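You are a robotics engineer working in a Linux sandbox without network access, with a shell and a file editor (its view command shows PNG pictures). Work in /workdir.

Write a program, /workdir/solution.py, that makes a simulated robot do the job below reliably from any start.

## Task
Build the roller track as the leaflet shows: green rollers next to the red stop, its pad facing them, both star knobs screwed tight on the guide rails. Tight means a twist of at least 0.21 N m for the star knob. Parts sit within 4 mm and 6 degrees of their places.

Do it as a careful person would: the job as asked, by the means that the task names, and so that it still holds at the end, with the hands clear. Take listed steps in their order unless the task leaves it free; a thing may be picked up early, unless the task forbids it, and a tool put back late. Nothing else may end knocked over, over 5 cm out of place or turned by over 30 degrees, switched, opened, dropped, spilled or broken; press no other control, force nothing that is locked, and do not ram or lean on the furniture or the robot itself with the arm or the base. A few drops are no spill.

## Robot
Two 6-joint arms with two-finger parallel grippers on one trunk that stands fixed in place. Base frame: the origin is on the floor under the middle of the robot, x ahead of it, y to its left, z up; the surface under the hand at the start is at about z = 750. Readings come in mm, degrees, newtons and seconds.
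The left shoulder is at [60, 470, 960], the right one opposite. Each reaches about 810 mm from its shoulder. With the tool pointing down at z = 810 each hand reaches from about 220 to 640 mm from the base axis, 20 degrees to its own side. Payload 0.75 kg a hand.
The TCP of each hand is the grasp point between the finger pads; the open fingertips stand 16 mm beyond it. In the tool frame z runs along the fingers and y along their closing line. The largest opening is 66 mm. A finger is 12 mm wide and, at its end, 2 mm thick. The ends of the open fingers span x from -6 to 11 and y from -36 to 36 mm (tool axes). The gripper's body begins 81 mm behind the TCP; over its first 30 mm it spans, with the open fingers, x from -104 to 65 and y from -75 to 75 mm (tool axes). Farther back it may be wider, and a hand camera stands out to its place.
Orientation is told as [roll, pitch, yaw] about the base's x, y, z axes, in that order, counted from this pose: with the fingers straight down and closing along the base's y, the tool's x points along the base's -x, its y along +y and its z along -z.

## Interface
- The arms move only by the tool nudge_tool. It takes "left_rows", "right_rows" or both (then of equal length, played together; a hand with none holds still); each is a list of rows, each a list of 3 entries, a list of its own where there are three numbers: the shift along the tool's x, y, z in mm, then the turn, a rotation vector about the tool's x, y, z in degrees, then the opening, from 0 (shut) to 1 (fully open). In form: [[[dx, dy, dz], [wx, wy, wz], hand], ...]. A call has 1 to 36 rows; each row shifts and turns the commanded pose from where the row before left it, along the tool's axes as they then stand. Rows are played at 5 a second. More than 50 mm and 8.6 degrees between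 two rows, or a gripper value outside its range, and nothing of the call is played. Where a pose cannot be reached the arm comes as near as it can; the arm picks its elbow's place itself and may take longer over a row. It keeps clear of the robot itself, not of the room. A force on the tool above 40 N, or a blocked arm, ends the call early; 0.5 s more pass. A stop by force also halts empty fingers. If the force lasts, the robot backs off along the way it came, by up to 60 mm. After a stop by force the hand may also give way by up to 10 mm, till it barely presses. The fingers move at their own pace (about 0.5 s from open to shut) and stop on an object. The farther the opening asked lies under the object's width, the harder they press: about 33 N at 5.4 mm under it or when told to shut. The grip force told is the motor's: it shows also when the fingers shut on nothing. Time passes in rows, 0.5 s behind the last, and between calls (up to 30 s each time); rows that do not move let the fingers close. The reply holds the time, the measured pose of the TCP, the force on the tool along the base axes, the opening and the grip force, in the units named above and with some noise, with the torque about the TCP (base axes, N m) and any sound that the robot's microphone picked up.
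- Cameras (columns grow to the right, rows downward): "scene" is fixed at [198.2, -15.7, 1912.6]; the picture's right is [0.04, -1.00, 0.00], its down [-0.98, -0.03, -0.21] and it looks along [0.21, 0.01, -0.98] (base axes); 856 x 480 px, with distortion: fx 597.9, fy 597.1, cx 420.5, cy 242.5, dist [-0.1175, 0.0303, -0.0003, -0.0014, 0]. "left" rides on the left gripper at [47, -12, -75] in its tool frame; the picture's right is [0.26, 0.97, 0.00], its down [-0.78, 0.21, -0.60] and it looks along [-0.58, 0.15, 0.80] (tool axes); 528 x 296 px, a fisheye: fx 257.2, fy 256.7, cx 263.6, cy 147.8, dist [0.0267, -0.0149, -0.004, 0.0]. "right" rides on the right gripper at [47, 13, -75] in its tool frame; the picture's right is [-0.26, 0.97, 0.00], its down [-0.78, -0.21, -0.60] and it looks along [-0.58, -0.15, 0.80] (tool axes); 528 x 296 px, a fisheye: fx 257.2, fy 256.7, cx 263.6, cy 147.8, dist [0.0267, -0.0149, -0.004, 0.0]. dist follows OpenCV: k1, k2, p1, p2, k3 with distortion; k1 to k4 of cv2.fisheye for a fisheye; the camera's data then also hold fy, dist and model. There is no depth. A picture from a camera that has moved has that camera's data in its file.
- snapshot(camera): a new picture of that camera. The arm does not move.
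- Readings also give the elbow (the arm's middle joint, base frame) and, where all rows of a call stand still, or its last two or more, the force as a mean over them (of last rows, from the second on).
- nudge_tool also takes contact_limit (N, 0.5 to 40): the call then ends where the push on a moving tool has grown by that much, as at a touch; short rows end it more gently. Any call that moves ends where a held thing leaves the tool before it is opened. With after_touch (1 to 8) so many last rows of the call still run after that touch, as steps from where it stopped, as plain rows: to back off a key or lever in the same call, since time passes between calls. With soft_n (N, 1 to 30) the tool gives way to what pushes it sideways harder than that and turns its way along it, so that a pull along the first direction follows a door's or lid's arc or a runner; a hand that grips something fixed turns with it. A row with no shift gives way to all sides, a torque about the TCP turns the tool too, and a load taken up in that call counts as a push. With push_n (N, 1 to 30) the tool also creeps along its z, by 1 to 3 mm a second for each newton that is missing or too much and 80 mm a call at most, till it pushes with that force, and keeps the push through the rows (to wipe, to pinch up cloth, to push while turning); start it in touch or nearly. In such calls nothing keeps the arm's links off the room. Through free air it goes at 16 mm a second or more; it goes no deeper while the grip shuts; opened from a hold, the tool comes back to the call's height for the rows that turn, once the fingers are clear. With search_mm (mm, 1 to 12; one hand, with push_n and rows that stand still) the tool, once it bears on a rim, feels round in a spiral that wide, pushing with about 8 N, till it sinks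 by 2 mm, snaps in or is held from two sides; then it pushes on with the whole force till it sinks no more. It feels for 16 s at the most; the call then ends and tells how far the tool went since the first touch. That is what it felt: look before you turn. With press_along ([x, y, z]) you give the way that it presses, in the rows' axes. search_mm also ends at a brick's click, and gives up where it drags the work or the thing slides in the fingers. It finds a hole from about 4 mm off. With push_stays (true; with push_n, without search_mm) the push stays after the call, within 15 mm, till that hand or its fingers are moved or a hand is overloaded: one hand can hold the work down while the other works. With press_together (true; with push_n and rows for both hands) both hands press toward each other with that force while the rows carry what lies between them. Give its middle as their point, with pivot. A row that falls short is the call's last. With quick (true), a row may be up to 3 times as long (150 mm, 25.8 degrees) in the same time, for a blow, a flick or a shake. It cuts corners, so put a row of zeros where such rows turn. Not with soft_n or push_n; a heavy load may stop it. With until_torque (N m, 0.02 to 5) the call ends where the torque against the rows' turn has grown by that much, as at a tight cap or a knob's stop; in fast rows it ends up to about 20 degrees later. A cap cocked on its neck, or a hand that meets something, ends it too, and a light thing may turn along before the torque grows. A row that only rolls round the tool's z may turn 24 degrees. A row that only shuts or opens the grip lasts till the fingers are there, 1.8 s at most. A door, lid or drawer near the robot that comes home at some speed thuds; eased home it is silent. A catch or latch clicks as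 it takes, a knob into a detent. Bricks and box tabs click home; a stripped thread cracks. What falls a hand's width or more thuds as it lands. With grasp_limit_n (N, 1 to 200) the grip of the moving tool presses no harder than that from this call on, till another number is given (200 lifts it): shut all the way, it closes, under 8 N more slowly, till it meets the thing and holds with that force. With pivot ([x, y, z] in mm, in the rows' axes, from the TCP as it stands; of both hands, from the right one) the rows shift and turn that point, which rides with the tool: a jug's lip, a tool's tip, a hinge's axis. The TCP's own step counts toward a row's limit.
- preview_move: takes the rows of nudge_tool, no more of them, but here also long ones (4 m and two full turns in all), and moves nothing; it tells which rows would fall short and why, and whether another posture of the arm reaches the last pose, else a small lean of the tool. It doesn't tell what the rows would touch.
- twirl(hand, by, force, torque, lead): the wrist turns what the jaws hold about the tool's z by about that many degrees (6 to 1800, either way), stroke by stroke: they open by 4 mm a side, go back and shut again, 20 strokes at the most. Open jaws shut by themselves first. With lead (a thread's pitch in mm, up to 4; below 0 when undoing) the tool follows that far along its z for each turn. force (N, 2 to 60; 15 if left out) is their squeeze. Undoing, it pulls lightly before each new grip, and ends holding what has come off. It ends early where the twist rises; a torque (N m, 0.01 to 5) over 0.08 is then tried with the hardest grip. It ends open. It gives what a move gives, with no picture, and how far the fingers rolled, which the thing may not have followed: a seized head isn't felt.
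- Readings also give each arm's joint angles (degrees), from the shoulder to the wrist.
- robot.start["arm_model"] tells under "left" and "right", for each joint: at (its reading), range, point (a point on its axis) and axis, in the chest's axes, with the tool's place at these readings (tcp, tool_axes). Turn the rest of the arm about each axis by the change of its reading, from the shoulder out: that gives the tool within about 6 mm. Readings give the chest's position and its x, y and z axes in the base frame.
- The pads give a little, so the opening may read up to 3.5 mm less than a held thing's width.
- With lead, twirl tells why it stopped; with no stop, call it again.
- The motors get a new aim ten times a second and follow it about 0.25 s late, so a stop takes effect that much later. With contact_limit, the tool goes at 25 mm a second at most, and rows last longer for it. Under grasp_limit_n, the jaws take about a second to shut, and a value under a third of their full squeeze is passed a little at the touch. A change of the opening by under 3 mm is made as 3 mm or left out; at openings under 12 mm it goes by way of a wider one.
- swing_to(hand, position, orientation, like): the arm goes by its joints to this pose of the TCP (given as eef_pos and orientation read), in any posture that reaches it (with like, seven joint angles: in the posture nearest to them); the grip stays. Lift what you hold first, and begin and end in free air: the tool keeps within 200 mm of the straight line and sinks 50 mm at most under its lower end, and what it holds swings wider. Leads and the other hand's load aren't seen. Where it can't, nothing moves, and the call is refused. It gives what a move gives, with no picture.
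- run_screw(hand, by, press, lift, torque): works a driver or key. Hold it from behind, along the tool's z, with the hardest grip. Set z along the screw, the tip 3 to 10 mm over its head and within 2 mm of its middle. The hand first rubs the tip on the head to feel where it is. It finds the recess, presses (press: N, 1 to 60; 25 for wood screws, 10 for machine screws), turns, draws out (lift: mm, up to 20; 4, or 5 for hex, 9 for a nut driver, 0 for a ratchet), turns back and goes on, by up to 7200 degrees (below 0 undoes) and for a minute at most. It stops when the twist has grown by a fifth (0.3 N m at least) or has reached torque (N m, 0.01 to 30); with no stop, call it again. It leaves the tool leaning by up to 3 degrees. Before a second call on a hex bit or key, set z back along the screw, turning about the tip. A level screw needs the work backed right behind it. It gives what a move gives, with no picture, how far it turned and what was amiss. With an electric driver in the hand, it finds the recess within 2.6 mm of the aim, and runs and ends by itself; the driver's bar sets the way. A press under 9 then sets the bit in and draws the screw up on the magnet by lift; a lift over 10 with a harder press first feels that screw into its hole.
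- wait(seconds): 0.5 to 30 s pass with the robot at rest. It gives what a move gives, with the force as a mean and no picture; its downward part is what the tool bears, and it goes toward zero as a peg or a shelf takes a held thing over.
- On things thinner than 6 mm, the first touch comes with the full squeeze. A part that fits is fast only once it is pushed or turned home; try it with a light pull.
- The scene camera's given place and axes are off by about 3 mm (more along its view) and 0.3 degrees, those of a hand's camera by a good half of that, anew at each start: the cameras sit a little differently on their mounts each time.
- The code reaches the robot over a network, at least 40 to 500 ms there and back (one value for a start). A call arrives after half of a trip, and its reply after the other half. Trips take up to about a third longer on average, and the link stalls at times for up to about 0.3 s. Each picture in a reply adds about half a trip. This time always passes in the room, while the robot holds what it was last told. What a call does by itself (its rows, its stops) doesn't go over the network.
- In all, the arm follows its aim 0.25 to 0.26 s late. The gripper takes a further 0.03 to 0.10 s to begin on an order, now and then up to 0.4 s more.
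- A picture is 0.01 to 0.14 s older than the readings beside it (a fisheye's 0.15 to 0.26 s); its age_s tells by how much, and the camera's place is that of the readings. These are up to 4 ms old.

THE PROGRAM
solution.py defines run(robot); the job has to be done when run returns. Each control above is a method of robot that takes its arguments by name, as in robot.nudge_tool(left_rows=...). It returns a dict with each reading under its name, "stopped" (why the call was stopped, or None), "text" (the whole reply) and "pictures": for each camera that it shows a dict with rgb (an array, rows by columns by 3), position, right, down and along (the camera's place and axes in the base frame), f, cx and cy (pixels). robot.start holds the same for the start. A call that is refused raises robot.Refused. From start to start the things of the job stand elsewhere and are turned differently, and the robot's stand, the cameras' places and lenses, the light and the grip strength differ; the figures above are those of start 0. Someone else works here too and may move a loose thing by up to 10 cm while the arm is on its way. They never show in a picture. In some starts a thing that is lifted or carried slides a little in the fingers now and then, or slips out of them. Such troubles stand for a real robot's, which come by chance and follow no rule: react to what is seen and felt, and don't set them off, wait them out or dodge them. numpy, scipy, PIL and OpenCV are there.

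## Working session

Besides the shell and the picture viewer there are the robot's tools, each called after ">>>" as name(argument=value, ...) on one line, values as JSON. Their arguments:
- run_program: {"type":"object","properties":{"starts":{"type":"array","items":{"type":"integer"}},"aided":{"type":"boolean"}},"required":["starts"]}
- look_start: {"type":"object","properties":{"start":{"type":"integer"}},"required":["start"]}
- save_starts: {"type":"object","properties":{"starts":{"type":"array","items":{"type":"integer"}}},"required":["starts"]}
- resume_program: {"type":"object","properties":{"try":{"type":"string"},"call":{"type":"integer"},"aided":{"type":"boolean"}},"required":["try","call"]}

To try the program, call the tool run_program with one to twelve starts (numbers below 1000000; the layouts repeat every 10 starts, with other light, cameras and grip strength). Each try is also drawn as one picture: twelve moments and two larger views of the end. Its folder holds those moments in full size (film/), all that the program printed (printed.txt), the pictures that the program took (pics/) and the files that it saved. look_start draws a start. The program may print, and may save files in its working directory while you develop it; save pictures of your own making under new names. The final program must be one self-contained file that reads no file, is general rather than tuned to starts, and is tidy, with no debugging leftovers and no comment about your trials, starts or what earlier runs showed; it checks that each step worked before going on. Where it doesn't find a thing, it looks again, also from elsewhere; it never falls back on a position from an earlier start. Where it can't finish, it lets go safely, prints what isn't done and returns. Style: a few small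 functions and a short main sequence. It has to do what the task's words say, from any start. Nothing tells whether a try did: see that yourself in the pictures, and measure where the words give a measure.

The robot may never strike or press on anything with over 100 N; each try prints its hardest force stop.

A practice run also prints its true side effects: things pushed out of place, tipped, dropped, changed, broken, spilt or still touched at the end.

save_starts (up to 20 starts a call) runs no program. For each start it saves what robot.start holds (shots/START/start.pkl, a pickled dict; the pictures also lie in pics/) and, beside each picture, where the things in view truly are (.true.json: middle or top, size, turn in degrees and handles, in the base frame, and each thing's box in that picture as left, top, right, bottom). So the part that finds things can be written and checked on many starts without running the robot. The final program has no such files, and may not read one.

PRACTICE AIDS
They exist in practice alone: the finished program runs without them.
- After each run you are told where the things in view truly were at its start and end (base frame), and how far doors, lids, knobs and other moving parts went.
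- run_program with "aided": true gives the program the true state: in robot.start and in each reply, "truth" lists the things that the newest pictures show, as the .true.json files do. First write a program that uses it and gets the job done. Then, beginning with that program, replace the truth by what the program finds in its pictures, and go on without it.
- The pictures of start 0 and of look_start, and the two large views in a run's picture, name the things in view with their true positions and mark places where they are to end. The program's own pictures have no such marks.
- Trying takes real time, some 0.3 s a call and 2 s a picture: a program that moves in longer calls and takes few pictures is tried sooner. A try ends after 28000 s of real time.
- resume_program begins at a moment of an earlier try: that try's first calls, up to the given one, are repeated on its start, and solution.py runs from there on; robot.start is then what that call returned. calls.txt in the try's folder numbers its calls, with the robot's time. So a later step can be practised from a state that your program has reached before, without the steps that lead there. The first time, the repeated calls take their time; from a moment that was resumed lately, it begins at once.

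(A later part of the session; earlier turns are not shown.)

>>> run_program(starts=[200,201,202,203,204,205,206,207,208,209])

```text
start 200: the program ran to its end; ended at 1030 s after 506 calls; force stops 0; side effects: none; picture: runs/025_start200/film.png
truly, at the start (base frame, mm): blue track frame middle [425.0, -20.0, 803.0], turned -90.0 degrees; steel roller middle [365.0, 244.0, 777.0], turned -90.0 degrees; steel roller middle [365.0, 374.0, 777.0], turned -90.0 degrees; steel roller middle [525.0, 244.0, 777.0], turned -90.0 degrees; steel roller middle [499.0, 428.0, 777.0], turned 12.0 degrees; green brake roller middle [365.0, 309.0, 777.0], turned -90.0 degrees; green brake roller middle [525.0, 309.0, 777.0], turned -90.0 degrees; red end stop middle [538.0, -445.0, 792.0], turned -60.0 degrees; yellow guide rail middle [445.0, -256.0, 772.0], turned -180.0 degrees; yellow guide rail middle [445.0, -322.0, 772.0], turned -180.0 degrees; star knob middle [325.0, -410.0, 775.0], turned 90.0 degrees; star knob middle [331.0, -489.0, 766.0], turned -6.0 degrees; roller track board middle [445.0, -20.0, 762.0], turned -90.0 degrees; leaflet middle [753.0, 27.0, 883.0], turned -90.0 degrees
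truly, at the end (base frame, mm): blue track frame middle [406.0, -26.0, 803.0], turned -90.0 degrees; steel roller middle [408.0, -31.0, 805.0], turned -90.0 degrees; steel roller middle [407.0, 72.0, 805.0], turned 90.0 degrees; steel roller middle [407.0, 20.0, 805.0], turned -90.0 degrees; steel roller middle [408.0, 124.0, 805.0], turned 90.0 degrees; green brake roller middle [407.0, -136.0, 805.0], turned -91.0 degrees; green brake roller middle [407.0, -84.0, 805.0], turned -90.0 degrees; red end stop middle [405.0, -178.0, 822.0], turned -90.0 degrees; yellow guide rail middle [326.0, -26.0, 822.0], turned -90.0 degrees; yellow guide rail middle [486.0, -26.0, 822.0], turned -90.0 degrees; star knob middle [326.0, 5.0, 845.0], turned 34.0 degrees; star knob middle [486.0, 4.0, 845.0], turned 22.0 degrees

start 201: the program ran to its end; ended at 1052 s after 551 calls; force stops 0; side effects: none; picture: runs/025_start201/film.png
truly, at the start (base frame, mm): blue track frame middle [521.0, 4.0, 803.0], turned 81.0 degrees; steel roller middle [465.0, 244.0, 777.0], turned -90.0 degrees; steel roller middle [471.0, 571.0, 765.0], turned -114.0 degrees; steel roller middle [625.0, 244.0, 777.0], turned -90.0 degrees; steel roller middle [549.0, 491.0, 765.0], turned -53.0 degrees; green brake roller middle [465.0, 309.0, 777.0], turned -90.0 degrees; green brake roller middle [625.0, 309.0, 777.0], turned -90.0 degrees; red end stop middle [627.0, -478.0, 780.0], turned -95.0 degrees; yellow guide rail middle [545.0, -256.0, 772.0], turned -180.0 degrees; yellow guide rail middle [545.0, -322.0, 772.0], turned -180.0 degrees; star knob middle [460.0, -373.0, 775.0], turned 1.0 degrees; star knob middle [485.0, -446.0, 775.0], turned 0.0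 degrees; roller track board middle [545.0, -20.0, 762.0], turned -90.0 degrees
truly, at the end (base frame, mm): blue track frame middle [505.0, 7.0, 803.0], turned 81.0 degrees; steel roller middle [480.0, -141.0, 805.0], turned 81.0 degrees; steel roller middle [505.0, 13.0, 805.0], turned -99.0 degrees; steel roller middle [488.0, -90.0, 805.0], turned 81.0 degrees; steel roller middle [499.0, -38.0, 805.0], turned 81.0 degrees; green brake roller middle [514.0, 64.0, 805.0], turned 81.0 degrees; green brake roller middle [522.0, 116.0, 805.0], turned -99.0 degrees; red end stop middle [529.0, 157.0, 822.0], turned 81.0 degrees; yellow guide rail middle [426.0, 20.0, 822.0], turned 81.0 degrees; yellow guide rail middle [584.0, -6.0, 822.0], turned 81.0 degrees; star knob middle [579.0, -35.0, 845.0], turned 130.0 degrees; star knob middle [421.0, -10.0, 845.0], turned -94.0 degrees

start 202: the program ran to its end; ended at 1190 s after 590 calls; force stops 0; side effects: none; picture: runs/025_start202/film.png
truly, at the start (base frame, mm): blue track frame middle [442.0, 42.0, 803.0], turned -55.0 degrees; steel roller middle [365.0, 294.0, 777.0], turned -90.0 degrees; steel roller middle [368.0, 483.0, 776.0], turned 150.0 degrees; steel roller middle [525.0, 294.0, 777.0], turned -90.0 degrees; steel roller middle [525.0, 424.0, 777.0], turned -90.0 degrees; green brake roller middle [365.0, 359.0, 777.0], turned -90.0 degrees; green brake roller middle [525.0, 359.0, 777.0], turned -90.0 degrees; red end stop middle [526.0, -477.0, 766.0], turned 90.0 degrees; yellow guide rail middle [445.0, -206.0, 772.0], turned -180.0 degrees; yellow guide rail middle [445.0, -272.0, 772.0], turned -180.0 degrees; star knob middle [321.0, -472.0, 763.0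], turned 51.0 degrees; star knob middle [374.0, -325.0, 775.0], turned 147.0 degrees; roller track board middle [445.0, 30.0, 762.0], turned -90.0 degrees
truly, at the end (base frame, mm): blue track frame middle [442.0, 42.0, 803.0], turned -55.0 degrees; steel roller middle [446.0, 37.0, 805.0], turned 125.0 degrees; steel roller middle [357.0, 164.0, 805.0], turned 125.0 degrees; steel roller middle [417.0, 80.0, 805.0], turned 125.0 degrees; steel roller middle [385.0, 122.0, 805.0], turned 125.0 degrees; green brake roller middle [476.0, -6.0, 805.0], turned 125.0 degrees; green brake roller middle [505.0, -49.0, 805.0], turned 125.0 degrees; red end stop middle [528.0, -84.0, 822.0], turned -55.0 degrees; yellow guide rail middle [377.0, -4.0, 822.0], turned -55.0 degrees; yellow guide rail middle [508.0, 87.0, 822.0], turned -55.0 degrees; star knob middle [360.0, 20.0, 845.0], turned -5.0 degrees; star knob middle [491.0, 112.0, 845.0], turned 9.0 degrees
truly, parts that move: middle left locker door turns from 0 (shut) to 100 (open) degrees: 0 at the start, 0 to 0 on the way, 0 at the end; bottom left locker door turns from 0 (shut) to 100 (open) degrees: 0 at the start, 0 to 0 on the way, 0 at the end

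start 203: the program ran to its end; ended at 1255 s after 551 calls; force stops 0; side effects: none; picture: runs/025_start203/film.png
truly, at the start (base frame, mm): blue track frame middle [561.0, 34.0, 803.0], turned 79.0 degrees; steel roller middle [465.0, 294.0, 777.0], turned -90.0 degrees; steel roller middle [504.0, 477.0, 777.0], turned -89.0 degrees; steel roller middle [625.0, 294.0, 777.0], turned -90.0 degrees; steel roller middle [694.0, 469.0, 777.0], turned 3.0 degrees; green brake roller middle [465.0, 359.0, 777.0], turned -90.0 degrees; green brake roller middle [625.0, 359.0, 777.0], turned -90.0 degrees; red end stop middle [700.0, -321.0, 792.0], turned -89.0 degrees; yellow guide rail middle [545.0, -206.0, 772.0], turned -180.0 degrees; yellow guide rail middle [545.0, -272.0, 772.0], turned -180.0 degrees; star knob middle [432.0, -392.0, 775.0], turned 126.0 degrees; star knob middle [493.0, -330.0, 775.0], turned 3.0 degrees; roller track board middle [545.0, 30.0, 762.0], turned -90.0 degrees
truly, at the end (base frame, mm): blue track frame middle [546.0, 33.0, 803.0], turned 79.0 degrees; steel roller middle [518.0, -115.0, 805.0], turned -101.0 degrees; steel roller middle [537.0, -13.0, 805.0], turned -101.0 degrees; steel roller middle [527.0, -64.0, 805.0], turned 79.0 degrees; steel roller middle [547.0, 39.0, 805.0], turned 79.0 degrees; green brake roller middle [559.0, 89.0, 805.0], turned -101.0 degrees; green brake roller middle [566.0, 141.0, 805.0], turned -101.0 degrees; red end stop middle [577.0, 182.0, 822.0], turned 79.0 degrees; yellow guide rail middle [468.0, 47.0, 822.0], turned 79.0 degrees; yellow guide rail middle [625.0, 17.0, 822.0], turned 79.0 degrees; star knob middle [462.0, 19.0, 845.0], turned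 5.0 degrees; star knob middle [619.0, -12.0, 845.0], turned -95.0 degrees

start 204: the program ran to its end; ended at 1384 s after 604 calls; force stops 0; side effects: none; picture: runs/025_start204/film.png
truly, at the start (base frame, mm): blue track frame middle [474.0, -40.0, 803.0], turned -89.0 degrees; steel roller middle [365.0, 244.0, 777.0], turned -90.0 degrees; steel roller middle [466.0, 523.0, 765.0], turned 59.0 degrees; steel roller middle [525.0, 245.0, 777.0], turned -90.0 degrees; steel roller middle [569.0, 561.0, 765.0], turned -73.0 degrees; green brake roller middle [365.0, 309.0, 777.0], turned -90.0 degrees; green brake roller middle [525.0, 310.0, 777.0], turned -90.0 degrees; red end stop middle [562.0, -515.0, 760.0], turned 98.0 degrees; yellow guide rail middle [445.0, -256.0, 772.0], turned -180.0 degrees; yellow guide rail middle [445.0, -322.0, 772.0], turned -180.0 degrees; star knob middle [275.0, -362.0, 775.0], turned 2.0 degrees; star knob middle [366.0, -432.0, 775.0], turned -128.0 degrees; roller track board middle [445.0, -20.0, 762.0], turned -90.0 degrees
truly, at the end (base frame, mm): blue track frame middle [456.0, -45.0, 803.0], turned -89.0 degrees; steel roller middle [457.0, -51.0, 805.0], turned 91.0 degrees; steel roller middle [455.0, 53.0, 805.0], turned -89.0 degrees; steel roller middle [456.0, 1.0, 805.0], turned -89.0 degrees; steel roller middle [455.0, 105.0, 805.0], turned 91.0 degrees; green brake roller middle [459.0, -155.0, 805.0], turned -89.0 degrees; green brake roller middle [457.0, -103.0, 805.0], turned 91.0 degrees; red end stop middle [459.0, -198.0, 822.0], turned -89.0 degrees; yellow guide rail middle [536.0, -45.0, 822.0], turned -89.0 degrees; yellow guide rail middle [376.0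, -46.0, 822.0], turned -89.0 degrees; star knob middle [375.0, -16.0, 845.0], turned -100.0 degrees; star knob middle [535.0, -14.0, 845.0], turned 154.0 degrees
truly, parts that move: middle left locker door turns from 0 (shut) to 100 (open) degrees: 0 at the start, 0 to 0 on the way, 0 at the end; bottom left locker door turns from 0 (shut) to 100 (open) degrees: 0 at the start, 0 to 0 on the way, 0 at the end

start 205: the program ran to its end; ended at 1090 s after 479 calls; force stops 0; side effects: none; picture: runs/025_start205/film.png
truly, at the start (base frame, mm): blue track frame middle [425.0, -20.0, 803.0], turned -90.0 degrees; steel roller middle [291.0, 149.0, 777.0], turned -1.0 degrees; steel roller middle [365.0, 374.0, 777.0], turned -90.0 degrees; steel roller middle [525.0, 245.0, 777.0], turned -90.0 degrees; steel roller middle [525.0, 375.0, 777.0], turned -90.0 degrees; green brake roller middle [365.0, 309.0, 777.0], turned -90.0 degrees; green brake roller middle [525.0, 310.0, 777.0], turned -90.0 degrees; red end stop middle [606.0, -396.0, 792.0], turned 67.0 degrees; yellow guide rail middle [445.0, -256.0, 772.0], turned -180.0 degrees; yellow guide rail middle [445.0, -322.0, 772.0], turned -180.0 degrees; star knob middle [318.0, -444.0, 775.0], turned 165.0 degrees; star knob middle [393.0, -383.0, 775.0], turned 24.0 degrees; roller track board middle [445.0, -20.0, 762.0], turned -90.0 degrees
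truly, at the end (base frame, mm): blue track frame middle [408.0, -26.0, 803.0], turned -91.0 degrees; steel roller middle [409.0, -32.0, 805.0], turned 89.0 degrees; steel roller middle [410.0, 72.0, 805.0], turned 89.0 degrees; steel roller middle [410.0, 19.0, 805.0], turned -91.0 degrees; steel roller middle [412.0, 124.0, 805.0], turned -91.0 degrees; green brake roller middle [407.0, -136.0, 805.0], turned 89.0 degrees; green brake roller middle [409.0, -85.0, 805.0], turned -91.0 degrees; red end stop middle [405.0, -179.0, 822.0], turned -91.0 degrees; yellow guide rail middle [329.0, -26.0, 822.0], turned -91.0 degrees; yellow guide rail middle [488.0, -27.0, 822.0], turned -91.0 degrees; star knob middle [328.0, 5.0, 845.0], turned 153.0 degrees; star knob middle [488.0, 2.0, 845.0], turned -98.0 degrees

start 206: the program ran to its end; ended at 972 s after 461 calls; force stops 0; side effects: none; picture: runs/025_start206/film.png
truly, at the start (base frame, mm): blue track frame middle [425.0, 30.0, 803.0], turned -90.0 degrees; steel roller middle [365.0, 294.0, 777.0], turned -90.0 degrees; steel roller middle [373.0, 563.0, 765.0], turned 97.0 degrees; steel roller middle [525.0, 294.0, 777.0], turned -90.0 degrees; steel roller middle [525.0, 424.0, 777.0], turned -90.0 degrees; green brake roller middle [365.0, 359.0, 777.0], turned -90.0 degrees; green brake roller middle [525.0, 359.0, 777.0], turned -90.0 degrees; red end stop middle [596.0, -413.0, 792.0], turned -172.0 degrees; yellow guide rail middle [445.0, -206.0, 772.0], turned -180.0 degrees; yellow guide rail middle [445.0, -272.0, 772.0], turned -180.0 degrees; star knob middle [305.0, -401.0, 775.0], turned -161.0 degrees; star knob middle [399.0, -321.0, 775.0], turned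 -83.0 degrees; roller track board middle [445.0, 30.0, 762.0], turned -90.0 degrees
truly, at the end (base frame, mm): blue track frame middle [406.0, 25.0, 803.0], turned -90.0 degrees; steel roller middle [407.0, 19.0, 805.0], turned -90.0 degrees; steel roller middle [405.0, 175.0, 805.0], turned 90.0 degrees; steel roller middle [406.0, 71.0, 805.0], turned -90.0 degrees; steel roller middle [406.0, 123.0, 805.0], turned -90.0 degrees; green brake roller middle [407.0, -85.0, 805.0], turned 90.0 degrees; green brake roller middle [405.0, -33.0, 805.0], turned -90.0 degrees; red end stop middle [408.0, -127.0, 822.0], turned -90.0 degrees; yellow guide rail middle [327.0, 25.0, 822.0], turned -90.0 degrees; yellow guide rail middle [485.0, 24.0, 822.0], turned -90.0 degrees; star knob middle [326.0, 55.0, 845.0], turned 141.0 degrees; star knob middle [486.0, 55.0, 845.0], turned 22.0 degrees

start 207: the program ran to its end; ended at 1018 s after 522 calls; force stops 0; side effects: none; picture: runs/025_start207/film.png
truly, at the start (base frame, mm): blue track frame middle [425.0, -20.0, 803.0], turned -90.0 degrees; steel roller middle [365.0, 244.0, 777.0], turned -90.0 degrees; steel roller middle [365.0, 374.0, 777.0], turned -90.0 degrees; steel roller middle [596.0, 159.0, 777.0], turned 173.0 degrees; steel roller middle [525.0, 374.0, 777.0], turned -90.0 degrees; green brake roller middle [365.0, 309.0, 777.0], turned -90.0 degrees; green brake roller middle [525.0, 310.0, 777.0], turned -90.0 degrees; red end stop middle [515.0, -401.0, 792.0], turned -90.0 degrees; yellow guide rail middle [445.0, -256.0, 772.0], turned -180.0 degrees; yellow guide rail middle [445.0, -322.0, 772.0], turned -180.0 degrees; star knob middle [268.0, -465.0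, 775.0], turned 146.0 degrees; star knob middle [335.0, -392.0, 775.0], turned 92.0 degrees; roller track board middle [445.0, -20.0, 762.0], turned -90.0 degrees; leaflet middle [746.0, 113.0, 883.0], turned -88.0 degrees
truly, at the end (base frame, mm): blue track frame middle [409.0, -24.0, 803.0], turned -91.0 degrees; steel roller middle [411.0, 22.0, 805.0], turned 89.0 degrees; steel roller middle [410.0, 74.0, 805.0], turned 89.0 degrees; steel roller middle [411.0, -29.0, 805.0], turned -91.0 degrees; steel roller middle [413.0, 127.0, 805.0], turned -91.0 degrees; green brake roller middle [407.0, -133.0, 805.0], turned -91.0 degrees; green brake roller middle [407.0, -81.0, 805.0], turned -91.0 degrees; red end stop middle [408.0, -175.0, 822.0], turned -91.0 degrees; yellow guide rail middle [330.0, -22.0, 822.0], turned -91.0 degrees; yellow guide rail middle [489.0, -25.0, 822.0], turned -91.0 degrees; star knob middle [330.0, 7.0, 845.0], turned 20.0 degrees; star knob middle [490.0, 5.0, 845.0], turned -99.0 degrees

start 208: the program ran to its end; ended at 1251 s after 598 calls; force stops 0; side effects: none; picture: runs/025_start208/film.png
truly, at the start (base frame, mm): blue track frame middle [487.0, 64.0, 803.0], turned 87.0 degrees; steel roller middle [365.0, 294.0, 777.0], turned -90.0 degrees; steel roller middle [405.0, 587.0, 765.0], turned -125.0 degrees; steel roller middle [525.0, 295.0, 777.0], turned -90.0 degrees; steel roller middle [575.0, 585.0, 765.0], turned -125.0 degrees; green brake roller middle [365.0, 359.0, 777.0], turned -90.0 degrees; green brake roller middle [525.0, 360.0, 777.0], turned -90.0 degrees; red end stop middle [461.0, -436.0, 780.0], turned -81.0 degrees; yellow guide rail middle [445.0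, -206.0, 772.0], turned -180.0 degrees; yellow guide rail middle [445.0, -272.0, 772.0], turned -180.0 degrees; star knob middle [357.0, -491.0, 763.0], turned 107.0 degrees; star knob middle [379.0, -344.0, 775.0], turned -126.0 degrees; roller track board middle [445.0, 30.0, 762.0], turned -90.0 degrees
truly, at the end (base frame, mm): blue track frame middle [471.0, 63.0, 803.0], turned 87.0 degrees; steel roller middle [464.0, -87.0, 805.0], turned 87.0 degrees; steel roller middle [467.0, 18.0, 805.0], turned 87.0 degrees; steel roller middle [467.0, -35.0, 805.0], turned -93.0 degrees; steel roller middle [470.0, 70.0, 805.0], turned -93.0 degrees; green brake roller middle [473.0, 122.0, 805.0], turned 87.0 degrees; green brake roller middle [476.0, 174.0, 805.0], turned -93.0 degrees; red end stop middle [477.0, 215.0, 822.0], turned 88.0 degrees; yellow guide rail middle [391.0, 67.0, 822.0], turned 88.0 degrees; yellow guide rail middle [551.0, 59.0, 822.0], turned 87.0 degrees; star knob middle [389.0, 37.0, 845.0], turned 137.0 degrees; star knob middle [549.0, 29.0, 845.0], turned 21.0 degrees
truly, parts that move: middle left locker door turns from 0 (shut) to 100 (open) degrees: 0 at the start, 0 to 0 on the way, 0 at the end; bottom left locker door turns from 0 (shut) to 100 (open) degrees: 0 at the start, 0 to 0 on the way, 0 at the end

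start 209: the program ran to its end; ended at 1104 s after 519 calls; force stops 0; side effects: none; picture: runs/025_start209/film.png
truly, at the start (base frame, mm): blue track frame middle [404.0, -24.0, 803.0], turned 80.0 degrees; steel roller middle [365.0, 244.0, 777.0], turned -90.0 degrees; steel roller middle [326.0, 512.0, 765.0], turned -91.0 degrees; steel roller middle [525.0, 244.0, 777.0], turned -90.0 degrees; steel roller middle [595.0, 441.0, 775.0], turned 9.0 degrees; green brake roller middle [365.0, 309.0, 777.0], turned -90.0 degrees; green brake roller middle [520.0, 344.0, 777.0], turned 3.0 degrees; red end stop middle [527.0, -456.0, 792.0], turned -56.0 degrees; yellow guide rail middle [445.0, -256.0, 772.0], turned -180.0 degrees; yellow guide rail middle [445.0, -322.0, 772.0], turned -180.0 degrees; star knob middle [288.0, -467.0, 775.0], turned 64.0 degrees; star knob middle [409.0, -479.0, 763.0], turned -53.0 degrees; roller track board middle [445.0, -20.0, 762.0], turned -90.0 degrees
truly, at the end (base frame, mm): blue track frame middle [344.0, -66.0, 803.0], turned 81.0 degrees; steel roller middle [322.0, -214.0, 805.0], turned 81.0 degrees; steel roller middle [337.0, -111.0, 805.0], turned 81.0 degrees; steel roller middle [328.0, -162.0, 805.0], turned -99.0 degrees; steel roller middle [345.0, -60.0, 805.0], turned -99.0 degrees; green brake roller middle [352.0, -8.0, 805.0], turned 81.0 degrees; green brake roller middle [360.0, 43.0, 805.0], turned 81.0 degrees; red end stop middle [368.0, 85.0, 822.0], turned 81.0 degrees; yellow guide rail middle [265.0, -54.0, 822.0], turned 81.0 degrees; yellow guide rail middle [423.0, -78.0, 822.0], turned 81.0 degrees; star knob middle [260.0, -83.0, 845.0], turned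 147.0 degrees; star knob middle [418.0, -108.0, 845.0], turned 132.0 degrees
```

```bash
cd /workdir; ls runs | tail -15; for d in runs/025_*; do echo "== $d"; cat $d/printed.txt; grep -ci "left the tool" $d/calls.txt; wc -l $d/calls.txt; done
```

```text
024_start129
024_start130
024_start131
024_start133
024_start138
025_start200
025_start201
025_start202
025_start203
025_start204
025_start205
025_start206
025_start207
025_start208
025_start209
== runs/025_start200
0
506 runs/025_start200/calls.txt
== runs/025_start201
0
551 runs/025_start201/calls.txt
== runs/025_start202
0
590 runs/025_start202/calls.txt
== runs/025_start203
0
551 runs/025_start203/calls.txt
== runs/025_start204
0
604 runs/025_start204/calls.txt
== runs/025_start205
0
479 runs/025_start205/calls.txt
== runs/025_start206
0
461 runs/025_start206/calls.txt
== runs/025_start207
0
522 runs/025_start207/calls.txt
== runs/025_start208
0
598 runs/025_start208/calls.txt
== runs/025_start209
0
519 runs/025_start209/calls.txt
```

```bash
cd /workdir; wc -l src/*; cat src/l_job.py
```

```text
   85 src/a_geometry.py
   74 src/b_shapes.py
   75 src/c_parts.py
  195 src/d_vision.py
   41 src/e_kinematics.py
  209 src/f_arm.py
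   66 src/g_room.py
   72 src/h_search.py
  334 src/i_bench.py
  126 src/j_routes.py
  312 src/k_handling.py
  146 src/l_job.py
 1735 total
# ---------------------------------------------------------------- the job

NAMES = {"steel": "steel roller", "green": "green roller", "stop": "end stop", "rail": "guide rail", "knob": "star knob",
         "board": "board"}


def steps(bench):
    """The leaflet's steps, as the kind of each part and its seat on the frame."""
    def base(seat):
        return (bench.frame.T @ seat)[:3, 3]

    rollers = [pose((x, 0, 42.5), rot(90 * Z)) for x in NOTCHES]
    sides = sorted((pose(y * Y) for y in (RAIL_Y, -RAIL_Y)), key=lambda side: base(side)[0])
    return ([("steel", seat) for seat in sorted(rollers[:4], key=lambda seat: base(seat)[1])]
            + [("green", seat) for seat in sorted(rollers[4:], key=lambda seat: base(seat)[1])]
            + [("stop", pose((STOP_SLOT, 0, 61), rot(90 * Z)))]
            + [("rail", side @ pose((WALL_TOP + 10) * Z)) for side in sides]
            + [("knob", side @ pose((STUD_X, 0, WALL_TOP + 33))) for side in sides[::-1]])


def occupant(bench, seat):
    return next((part for part, T in bench.fitted.items() if norm((T - seat)[:3, 3]) < 2), None)


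def undone(bench):
    return [(kind, seat) for kind, seat in steps(bench) if not occupant(bench, seat)]


def choose(bench, kind, seat):
    """The part to use for a seat, and its route there."""
    options = [(np.inf, None, [])]
    for regrips in (False, True):
        for part in bench.loose():
            if part.kind == kind:
                effort, legs = Routes(bench, part, regrips).best([bench.frame.T @ seat], from_above=kind == "knob")
                options.append((effort + abs(part.T[1, 3]) / 60, part, legs))
        effort, part, legs = min(options, key=lambda option: option[0])
        note("choose", kind, effort, len(legs))
        if effort < 22:
            break
    return part, legs


def set_aside(bench, part):
    """Lays a part on a free spot of the board."""
    for regrips, rests in itertools.product((False, True), (1, 4)):
        routes = Routes(bench, part, regrips)
        legs = routes.best(free_spots(bench, part, routes.room, rests))[1]
        if legs:
            return carry(bench, part, legs, bench.board)
    raise Snag("there is no place to lay a part aside")


def advance(bench):
    """Makes the next move of the job; where a seat is out of reach, toward drawing the board near."""
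    kind, seat = undone(bench)[0]
    if kind not in ("rail", "knob") or np.isfinite(screwing(bench, bench.frame.T)):
        place = moved(seat, THREAD * Z) if kind == "knob" else seat
        if occupant(bench, place):
            return tighten(bench, occupant(bench, place), seat)
        part, legs = choose(bench, kind, place)
        if legs:
            return carry(bench, part, legs, bench.frame)
        if bench.missing(kind) or bench.setbacks % 2 == 0:
            raise Lost(*(part for part in bench.loose() + bench.leads[::-1] if part.kind == kind))
    station = handy_station(bench)
    for part in in_the_way(bench, station):
        return set_aside(bench, part)
    slide_board(bench, station)


def untidy(bench):
    """What is still to be put back."""
    return bench.held() + [bench.board] * int(norm(bench.board.T - bench.home) > 35)


def tidy_up(bench):
    for part in bench.held():
        return set_aside(bench, part)
    slide_board(bench, moved(bench.home, -12 * X))


def recover(bench, snag):
    """Looks how things stand now, and frees the hands."""
    suspects = [thing for thing in snag.args if isinstance(thing, Thing)]
    spot = (suspects or [max(bench.arms, key=lambda arm: norm(arm.q[1:] - FOLDED[1:]))])[0].T[:3, 3]
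    for arm in bench.arms:
        arm.play(arm.still(3))
        slipped = arm.part and abs(arm.opening - arm.grasp.width) > 5
        suspects += [arm.part] if slipped else []
        if slipped or arm.grip < WIDE_OPEN and arm.part in (None, arm.other.part):
            let_go(arm)
    for part in set(suspects) & set(bench.parts) - set(bench.held()):
        bench.forget(part)
    bench.review(spot)
    for arm in bench.arms:
        if arm.part:
            arm.grasp = arm.grasp._replace(tool=inv(arm.load.T))
            set_aside(bench, arm.part)


def work_off(bench, left, move):
    """Repeats a move until nothing is left to do, looking afresh after each snag; gives up when it stops gaining."""
    snag, least, idle = None, np.inf, 0
    while (snag or left(bench)) and idle < 24:
        idle += 1
        if len(left(bench)) < least:
            least, idle, bench.setbacks = len(left(bench)), 0, 0
        try:
            if snag:
                recover(bench, snag)
            else:
                mark(bench)
                move(bench)
            snag = None
        except (Snag, bench.robot.Refused) as new:
            note("SNAG", new.args and getattr(new.args[0], "kind", new.args[0]))
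            snag = new
            bench.setbacks += 1


def surveyed(bench):
    for attempt in range(4):
        bench.setbacks = attempt
        with contextlib.suppress(Snag, bench.robot.Refused):
            bench.survey()
            return True
    return False


def run(robot):
    bench = Bench(robot)
    if not surveyed(bench):
        print("Not done: the whole job, since the board or the frame was not found")
        return
    work_off(bench, undone, advance)
    work_off(bench, untidy, tidy_up)
    for arm in bench.arms:
        with contextlib.suppress(Snag, robot.Refused):
            bench.park(arm)
    for kind, _ in undone(bench):
        print("Not done:", NAMES[kind])
    for thing in untidy(bench):
        print("Not put back:", NAMES[thing.kind])
```

```bash
cd /workdir; ls runs/025_start209 runs/025_start209/film; tail -60 runs/025_start209/calls.txt | cut -c1-220
```

```text
runs/025_start209:
calls.txt
film
film.png
pics
printed.txt
solution.py

runs/025_start209/film:
00_0s.png
01_42s.png
02_77s.png
03_158s.png
04_206s.png
05_285s.png
06_359s.png
07_497s.png
08_615s.png
09_813s.png
10_952s.png
11_1104s.png
460 948.2 s snapshot
461 950.5 s nudge_tool
462 951.7 s nudge_tool
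463 951.8 s snapshot
464 953.1 s nudge_tool
465 954.2 s nudge_tool
466 956.5 s nudge_tool
467 957.9 s nudge_tool
468 959.0 s nudge_tool
469 960.8 s nudge_tool
470 962.3 s nudge_tool
471 963.5 s nudge_tool
472 963.6 s snapshot
473 968.8 s nudge_tool
474 968.9 s snapshot
475 971.3 s nudge_tool
476 971.4 s snapshot
477 973.3 s nudge_tool
478 974.4 s nudge_tool
479 975.4 s nudge_tool
480 976.9 s nudge_tool
481 977.9 s nudge_tool
482 981.5 s nudge_tool
483 983.1 s nudge_tool
484 990.3 s nudge_tool
485 992.2 s nudge_tool
486 996.5 s nudge_tool
487 997.5 s nudge_tool
488 1004.3 s nudge_tool
489 1005.4 s nudge_tool
490 1009.8 s nudge_tool
491 1011.4 s nudge_tool
492 1018.2 s nudge_tool
493 1020.2 s nudge_tool
494 1024.4 s nudge_tool
495 1026.0 s nudge_tool
496 1035.2 s nudge_tool
497 1036.3 s nudge_tool
498 1040.5 s nudge_tool
499 1041.6 s nudge_tool
500 1050.0 s nudge_tool
501 1051.9 s nudge_tool
502 1056.3 s nudge_tool
503 1057.3 s nudge_tool
504 1066.9 s nudge_tool
505 1068.0 s nudge_tool
506 1072.4 s nudge_tool
507 1074.3 s nudge_tool
508 1082.4 s nudge_tool
509 1083.4 s nudge_tool
510 1087.8 s nudge_tool
511 1088.9 s nudge_tool
512 1091.5 s nudge_tool
513 1092.9 s nudge_tool
514 1094.4 s nudge_tool
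515 1095.8 s nudge_tool
516 1096.8 s nudge_tool
517 1097.9 s nudge_tool
518 1099.3 s nudge_tool
519 1104.1 s nudge_tool
```

```bash
cd /workdir; cat src/i_bench.py
```

```text
# ---------------------------------------------------------------- the bench

MID_TABLE = np.array([490, 0, BOARD_TOP])
FIXED = doubt(0, 0)
LEVEL = doubt((1, 1, 0), (0, 0, 0.2))
NUDGED = doubt((3, 3, 0.3), (0.1, 0.1, 1))
SHIFTED = doubt((15, 15, 0), (0, 0, 4))
ASKEW = doubt((4, 4, 2), (3, 3, 5))
LOOSE = doubt((12, 12, 5), (4, 4, 12))
GRIPPED = doubt((2, 0.3, 1.5), (1, 1.5, 1))
SLIPPED = doubt((4, 0.3, 4), (1, 6, 1))
SLIPS = [pose((x, 0, z), rot(tilt * Y)) for x, z in ((0, 0), (0, 7), (12, 0), (-12, 0)) for tilt in (-24, -12, 0, 12, 24)]
TIPPED = [pose((tilt / 3, y, 0), rot(-tilt * Y)) for tilt in (-18, -9, 0, 9, 18) for y in (-6, 0, 6)]
GONE, FAINT, SEEN, GOOD, CLEAR, SURE = 0.22, 0.42, 0.45, 0.6, 0.72, 0.85  # levels of support


class Lost(Snag):
    """A thing is not where it was."""


def snug(T):
    """The doubt about a part that sits in its seat at this pose."""
    return doubt((1.5, 0.7, 0.7), 0.5, T[:3, :3])


def refit_load(view, load):
    """A held part as a view from the tool shows it; it counts as having slipped only on clear evidence."""
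    seen = best_fit([view], load.kind, [load.T], GRIPPED, 6)
    for poses, least in (([load.T], SEEN), (SLIPS @ load.T, GOOD)):
        if seen.support < CLEAR:
            slipped = best_fit([view], load.kind, poses, SLIPPED, 16)
            note("  slip?", difference(slipped.T, load.T), slipped.support, seen.support)
            seen = slipped if slipped.support > max(seen.support + 0.18, least) else seen
    note("  load", difference(seen.T, load.T), seen.support, seen.samples)
    seen.T = seen.T if seen.support > SEEN else load.T
    return seen


class Bench:
    """The robot and what it knows of the things before it."""

    def __init__(self, robot):
        self.robot = robot
        self.arms = self.left, self.right = Arm(robot, "left"), Arm(robot, "right")
        self.left.other, self.right.other = self.right, self.left
        picture = robot.start["pictures"]["scene"]
        self.scene = View(picture, camera_pose(picture))
        self.board, self.frame, self.home = Thing("board", pose(MID_TABLE)), None, pose(MID_TABLE)
        self.parts, self.leads, self.fitted, self.strokes = [], [], {}, Counter()
        self.chance, self.setbacks = np.random.default_rng(0), 0

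    def things(self, without=()):
        """All that is on the table."""
        things = dict.fromkeys([self.board, *(self.frame.pieces() if self.frame else ()), *self.parts])
        return [thing for thing in things if thing not in (*self.held(), *without)]

    def held(self):
        return [arm.part for arm in self.arms if arm.part]

    def loose(self):
        return self.things([self.board, *self.frame.pieces()])

    def fast(self, part):
        """Whether a part is kept in its seat by a rail or a knob."""
        kinds = {other.kind for other in self.fitted}
        return part in self.fitted and ("knob" in kinds or "rail" in kinds - {part.kind})

    def room(self, *without):
        return Room(self.things(without) + [Thing("fittings", self.board.T), Thing("leaflet", self.home), Thing("trunk", np.eye(4))])

    def missing(self, kind):
        return COUNTS[kind] - sum(part.kind == kind for part in self.parts)

    def eased(self, support):
        """A level of support, lowered a little after setbacks."""
        return support * (1 - 0.065 * min(self.setbacks, 4))

    def park(self, arm):
        """Folds an arm where it hides least of the table from the scene camera."""
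        table = box(range(240, 730, 60), range(-600, 601, 60), [TABLE + 20])

        def hidden(q):
            hides = [t.shape.hides(apply(inv(t.T), self.scene.eye), apply(inv(t.T), table), 10) for t in arm.outline(q)]
            return np.any(hides, axis=0).sum() + abs(q[0]) / 50

        postures = [FOLDED_WITH_LOAD] if arm.part else [np.r_[turn * arm.side, FOLDED[1:]] for turn in range(-45, 76, 15)]
        if abs(arm.q - postures[0])[1:].max() > 8:
            arm.travel(arm.tool_at(min(postures, key=hidden), arm.errors))

    def overview(self):
        """A picture from the scene camera, with the arms out of the way."""
        for arm in self.arms:
            self.park(arm)
        self.scene = View(self.robot.snapshot(camera="scene")["pictures"]["scene"], self.scene.T, unsure=doubt(1, 0.05))
        for thing in self.left.outline(self.left.q) + self.right.outline(self.right.q):
            self.scene.cover(thing.shape, thing.T)
        return self.scene

    def hand_view(self, arm):
        """A picture from a hand's camera; it also shows how the hand now holds its load."""
        view = View(self.robot.snapshot(camera=arm.hand)["pictures"][arm.hand], arm.T, arm.mount, q=arm.q)
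        for thing in arm.fingers(arm.T) + arm.other.outline(arm.other.q):
            view.cover(thing.shape, thing.T)
        if arm.load:
            view.T = np.eye(4)
            arm.load = refit_load(view, arm.load)
            view.cover(arm.load.shape, arm.load.T)
        view.T, view.doubt = arm.T, doubt(1, 0.3)
        return view

    def mind_pad(self, view, stop):
        """Makes sure which way up the stop is; while it lies on its pad, that cannot be seen."""
        over = turned(180 * Y)
        kept, other = (best_fit([view], "stop", [T], ASKEW, 14, self.things([stop])) for T in (stop.T, stop.T @ over))
        if other.support > max(kept.support + 0.12, CLEAR):
            for thing in [stop] + [arm.load for arm in self.arms if arm.part is stop]:
                thing.T = thing.T @ over
            raise Snag("the end stop is the other way up")

    def glance(self, arm, thing, unsure, reach=10):
        """Tells whether a new picture from a hand shows a thing, and if so takes over the poses that it shows."""
        view = self.hand_view(arm)
        if thing.kind == "stop":
            self.mind_pad(view, thing)
        things = {t: t.T for t in (self.board, self.frame, thing)}
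        self.board.doubt, self.frame.doubt, thing.doubt = NUDGED, NUDGED, unsure
        known = arm.errors, arm.doubt
        before = arm.T
        arm.learn(view, list(things), reach, self.things())
        note("  look", thing.kind, difference(thing.T, things[thing]), thing.support, thing.samples, "arm", difference(arm.T, before)[:3])
        shot(self, arm, view, thing)
        enough = self.eased(SEEN)
        if thing.support < enough:
            arm.errors, arm.doubt = known
        for t in things:
            t.T = t.T if min(t.support, thing.support) >= enough else things[t]
        return thing.support >= enough

    def look(self, arm, thing, unsure, reach=10):
        """A glance that has to show the thing unless it is hidden; a knob clearly, since its ways of lying look much alike."""
        seen = self.glance(arm, thing, unsure, reach) and (thing.kind != "knob" or thing.support > self.eased(CLEAR))
        if not seen and thing.samples > 15 and thing not in self.held():
            raise Lost(thing)
        return seen or thing in self.held()

    def vantage(self, arm, T):
        """The pose near T from which a hand's camera sees most of the frame, past its fingers and its load."""
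        view = View(self.robot.start["pictures"][arm.hand], np.eye(4), arm.mount)
        for thing in arm.fingers() + [arm.load]:
            view.cover(thing.shape, thing.T)

        def worth(T):
            view.T = T
            slopes = Matches(view, self.frame, self.things(), 0).pull(1)[1][:, :2]
            return np.linalg.eigvalsh(slopes.T @ slopes)[0] / (3 + min(strain(arm.joints(T)), 9))

        return max((arm.lifted(moved(T, 45 * spin[:3, 0])) for spin in spins(45)), key=worth)

    def views_from_afar(self, arm, targets):
        """Views of these points, from postures that differ as much as may be."""
        turns = [rot(yaw * Z) @ rot(pitch * Y) @ rot(roll * X) @ DOWN
                 for yaw in range(0, 360, 30) for pitch in (-15, 5, 25) for roll in (-15, 15)]
        room, postures, views = self.room(), [arm.q], []
        for target in [] if arm.part else targets:
            self.park(arm.other)
            tools = np.array([arm.lifted(pose(target - R @ [-50, 0, 210], R)) for R in turns])
            novelty = np.min([np.minimum(abs(arm.joints(tools) - q), 60).sum(1) for q in postures], axis=0)
            efforts = room.effort(arm, tools) - novelty / 80
            if np.isfinite(efforts.min()):
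                arm.travel(tools[efforts.argmin()])
                postures.append(arm.q)
                views.append(self.hand_view(arm))
        return views

    def sweep(self, arm):
        """Views of an arm's half of the table."""
        spots = np.array([(0, 130), (-90, 400), (-90, 100), (90, 460), (60, 180), (-20, 330)]) * [1, arm.side]
        spots = spots + self.chance.uniform(-30, 30, spots.shape)
        return self.views_from_afar(arm, apply(self.board.T, np.pad(spots, ((0, 0), (0, 1)))))

    def find_large(self, kind, views, witnesses):
        """The board or the frame, as the views suggest it and the witnesses (views) bear it out."""
        allowed = norm(MAP_POINTS - MID_TABLE[:2], axis=2) < 280
        poses = distinct(sightings(views, kind, np.eye(4), np.full(MAP_SIZE, BOARD_TOP), allowed), 3)
        if not poses:
            raise Snag(f"the {kind} is not to be found")
        rough = best_fit(witnesses, kind, [T if T[0, 0] > 0 else T @ turned(180 * Z) for T in poses], SHIFTED, 10)
        poses = [rough.T @ spin @ pose(shift) for spin in spins(180 if kind == "frame" else 360)
                 for shift in box((-12, 0, 12), (-8, 0, 8), [0])]
        return best_fit(witnesses, kind, poses, SHIFTED, 4)

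    def find(self, kind, views, on_frame=False):
        """Adds the missing parts of a kind that the views show, beside the frame or on it."""
        room = Room([self.board, self.frame, *self.fitted])
        ground = room.far if on_frame else room.heights
        allowed = (abs(MAP_POINTS - self.board.T[:2, 3] - (40, 0)) < (245, 640)).all(2) & ((room.about > BOARD_TOP + 4) == on_frame)
        allowed &= self.room().heights < SAFE_HEIGHT
        rests = [pose(height * Z, rot(tilt)) for tilt, height, _ in RESTS[kind][:2 if kind == "stop" else 1]]
        hits = [hit for T in rests for hit in sightings(views, kind, T, ground, allowed)]
        leads, found = [part.T for part in self.leads[-4:] if part.kind == kind] + distinct(hits, 40), []
        for T in [T for T in leads if self.vacant(kind, T)][:14]:
            if sum(part.support > CLEAR for part in found) < self.missing(kind):
                part = self.identify(kind, T, views, ground)
                note("  cand", kind, part.T[:3, 3].round(), part.support, part.samples)
                found = sorted(found + [part], key=lambda part: -part.support)
                found = [part for k, part in enumerate(found) if self.vacant(kind, part.T, found[:k])]
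        enough = GOOD if on_frame else self.eased(GOOD)
        self.parts += [part for part in found if part.support > enough and part.samples > 25][:self.missing(kind)]
        if self.missing(kind) and not on_frame:
            self.leads += [part for part in found if part not in self.parts][:1]

    def identify(self, kind, T, views, ground):
        """The way of lying that the views bear out best, for a part that was sighted at about this pose."""
        levels = set(ground[cells(T[:3, 3] + box((-14, 0, 14), (-14, 0, 14), [0]))].round())
        feet = [pose([*T[:2, 3], level], rot(heading(T[:, 0]) * Z)) for level in levels]
        poses = [foot @ spin @ pose(height * Z, rot(tilt)) for foot in feet for tilt, height, period in RESTS[kind]
                 for spin in spins(30 if kind == "knob" else 180, period)]
        shown = [len(Matches(view, Thing(kind, T), self.things(), 0).points) for view in views]
        views = [views[k] for k in np.argsort(shown)[-5:]]
        upright = best_fit(views, kind, poses + [T], doubt((12, 12, 0.3), (1, 1, 12)), 14, self.things())
        part = best_fit(views, kind, [moved(upright.T, z * Z) for z in (0, 6, -6)], LOOSE, 8, self.things())
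        if kind == "rail":
            part.T = best_fit(views, "stud hole", part.T @ spins(180), FIXED, 3, [part, *self.things()]).T
        return part

    def vacant(self, kind, T, others=()):
        """Whether a part at this pose would be clear of all that is known."""
        corners = SHAPES[kind].solids[0][1]
        core = apply(T, box(*np.outer(corners.max(0), np.linspace(-0.6, 0.6, 5))))
        return all(thing.shape.distance(apply(inv(thing.T), core)).min() > 0 for thing in [*self.things([self.board]), *others])

    def calibrate(self, sweeps):
        """Teaches the arms their errors from their views, those with most of the frame first."""
        for arm, views in zip(self.arms, sweeps):
            arm.errors, arm.doubt = 0 * arm.errors, ARM_DOUBT.copy()
            for view in sorted(views, key=lambda view: -len(Matches(view, self.frame, [], 0).points)):
                arm.forget_spot()
                arm.learn(view, self.things())
                note("  cal", arm.hand, self.board.support, self.frame.support, self.frame.samples)

    def review(self, spot):
        """Looks again at all that is near a spot, and searches for what is not where it was."""
        arm = min(self.arms, key=lambda arm: (bool(arm.part), norm(arm.shoulder - spot)))
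        spot = np.clip(spot, (260, -560, BOARD_TOP), (680, 560, BOARD_TOP))
        views = self.views_from_afar(arm, spot + [(-50, -50, 0), (-50, 50, 0), (30, 0, 0)])
        self.settle_in(views, [arm] * len(views))
        for part in self.things([self.board, self.frame]):
            if norm(part.T[:3, 3] - spot) < 200 and not self.fast(part):
                self.confirm(part, views)
        self.search(views)

    def settle_in(self, views, arms):
        """Adds a scene view to new hand views, makes sure of board and frame, and fits the views to them."""
        views.append(self.overview())
        shift = np.eye(4)
        for thing in (self.board, self.frame):
            others = self.things([thing])
            seen = best_fit(views, thing.kind, [shift @ thing.T], SHIFTED, 12, others, thing.riders)
            if seen.support < GOOD:
                found = self.find_large(thing.kind, views, views).T
                poses = [seen.T] + [T for T in found @ spins(180) if T[:3, 0] @ thing.T[:3, 0] > 0]
                poses += [moved(shift @ thing.T, 25 * spin[:3, 0]) for spin in spins(60)]
                seen = best_fit(views, thing.kind, poses, SHIFTED, 20, others, thing.riders)
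            note("  again", thing.kind, difference(seen.T, thing.T), seen.support)
            if seen.support < SEEN:
                raise Lost(thing)
            shift, thing.T = seen.T @ inv(thing.T), seen.T
        for arm, view in zip(arms, views):
            self.board.doubt, self.frame.doubt = NUDGED, LEVEL
            arm.learn(view, [self.board, self.frame], blockers=self.things())

    def confirm(self, part, views):
        """Notes if a part has left its seat, and forgets a loose one that the views do not show about where it was."""
        others, poses, enough = self.things([part]), [part.T], GOOD
        if part in self.fitted:
            seen = best_fit(views, part.kind, poses, snug(part.T), 5, others)
            note("  seated", part.kind, difference(seen.T, part.T), seen.support, seen.samples)
            if seen.samples < 60 or seen.support > FAINT:
                return
            del self.fitted[part]
            poses, enough = part.T @ TIPPED, SEEN
        seen = best_fit(views, part.kind, poses, ASKEW, 8, others)
        note("  confirm", part.kind, difference(seen.T, part.T), seen.support, seen.samples)
        if seen.samples > 60:
            if seen.support > enough:
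                part.T = seen.T
            else:
                self.forget(part)

    def forget(self, part):
        self.parts.remove(part)
        self.fitted.pop(part, None)
        self.leads.append(part)

    def search(self, views):
        """Finds the missing parts: in these views, and else in new ones of the whole table."""
        for arms in ([], self.arms):
            sweeps = [(arm, view) for arm in arms if any(map(self.missing, COUNTS)) for view in self.sweep(arm)]
            if sweeps:
                more = [view for _, view in sweeps]
                self.settle_in(more, [arm for arm, _ in sweeps])
                views = views + more
            wood = apply(self.board.T, box(range(-170, 171, 16), range(-440, 441, 16), [0]))
            wood = wood[self.room().far[cells(wood)] < BOARD_TOP + 4]
            for view in views:
                view.balance(wood)
            for on_frame, kind in itertools.product((False, True), COUNTS):
                if self.missing(kind):
                    self.find(kind, views, on_frame)

    def survey(self):
        """Finds board, frame and parts, and teaches the arms their errors on the way."""
        scene, self.frame, self.parts = self.overview(), None, []
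        with contextlib.suppress(Snag):
            self.board = self.find_large("board", [scene], [scene])
        self.home = self.board.T
        sweeps = [self.sweep(arm) for arm in self.arms]
        views = sum(sweeps, [scene])
        if self.board.support < SEEN:
            self.board = self.find_large("board", views, views)
        self.frame = self.find_large("frame", views, views if self.setbacks % 2 else [scene])
        self.board.doubt, self.frame.doubt = NUDGED, FIXED
        self.calibrate(sweeps)
        self.frame = best_fit(views, "frame", [self.frame.T @ spin for spin in spins(180)], FIXED, 3, riders=self.fitted)
        self.board = best_fit(views, "board", [self.board.T], FIXED, 3, [self.frame])
        note("survey", self.board.support, self.frame.support)
        if min(self.board.support, self.frame.support - 0.07) < self.eased(GOOD):
            raise Snag("board and frame are not to be made out")
        self.home = self.board.T
        scene.doubt = doubt(4, 0.3)
        fit([scene], self.things(), 6)
        self.search(views)
```

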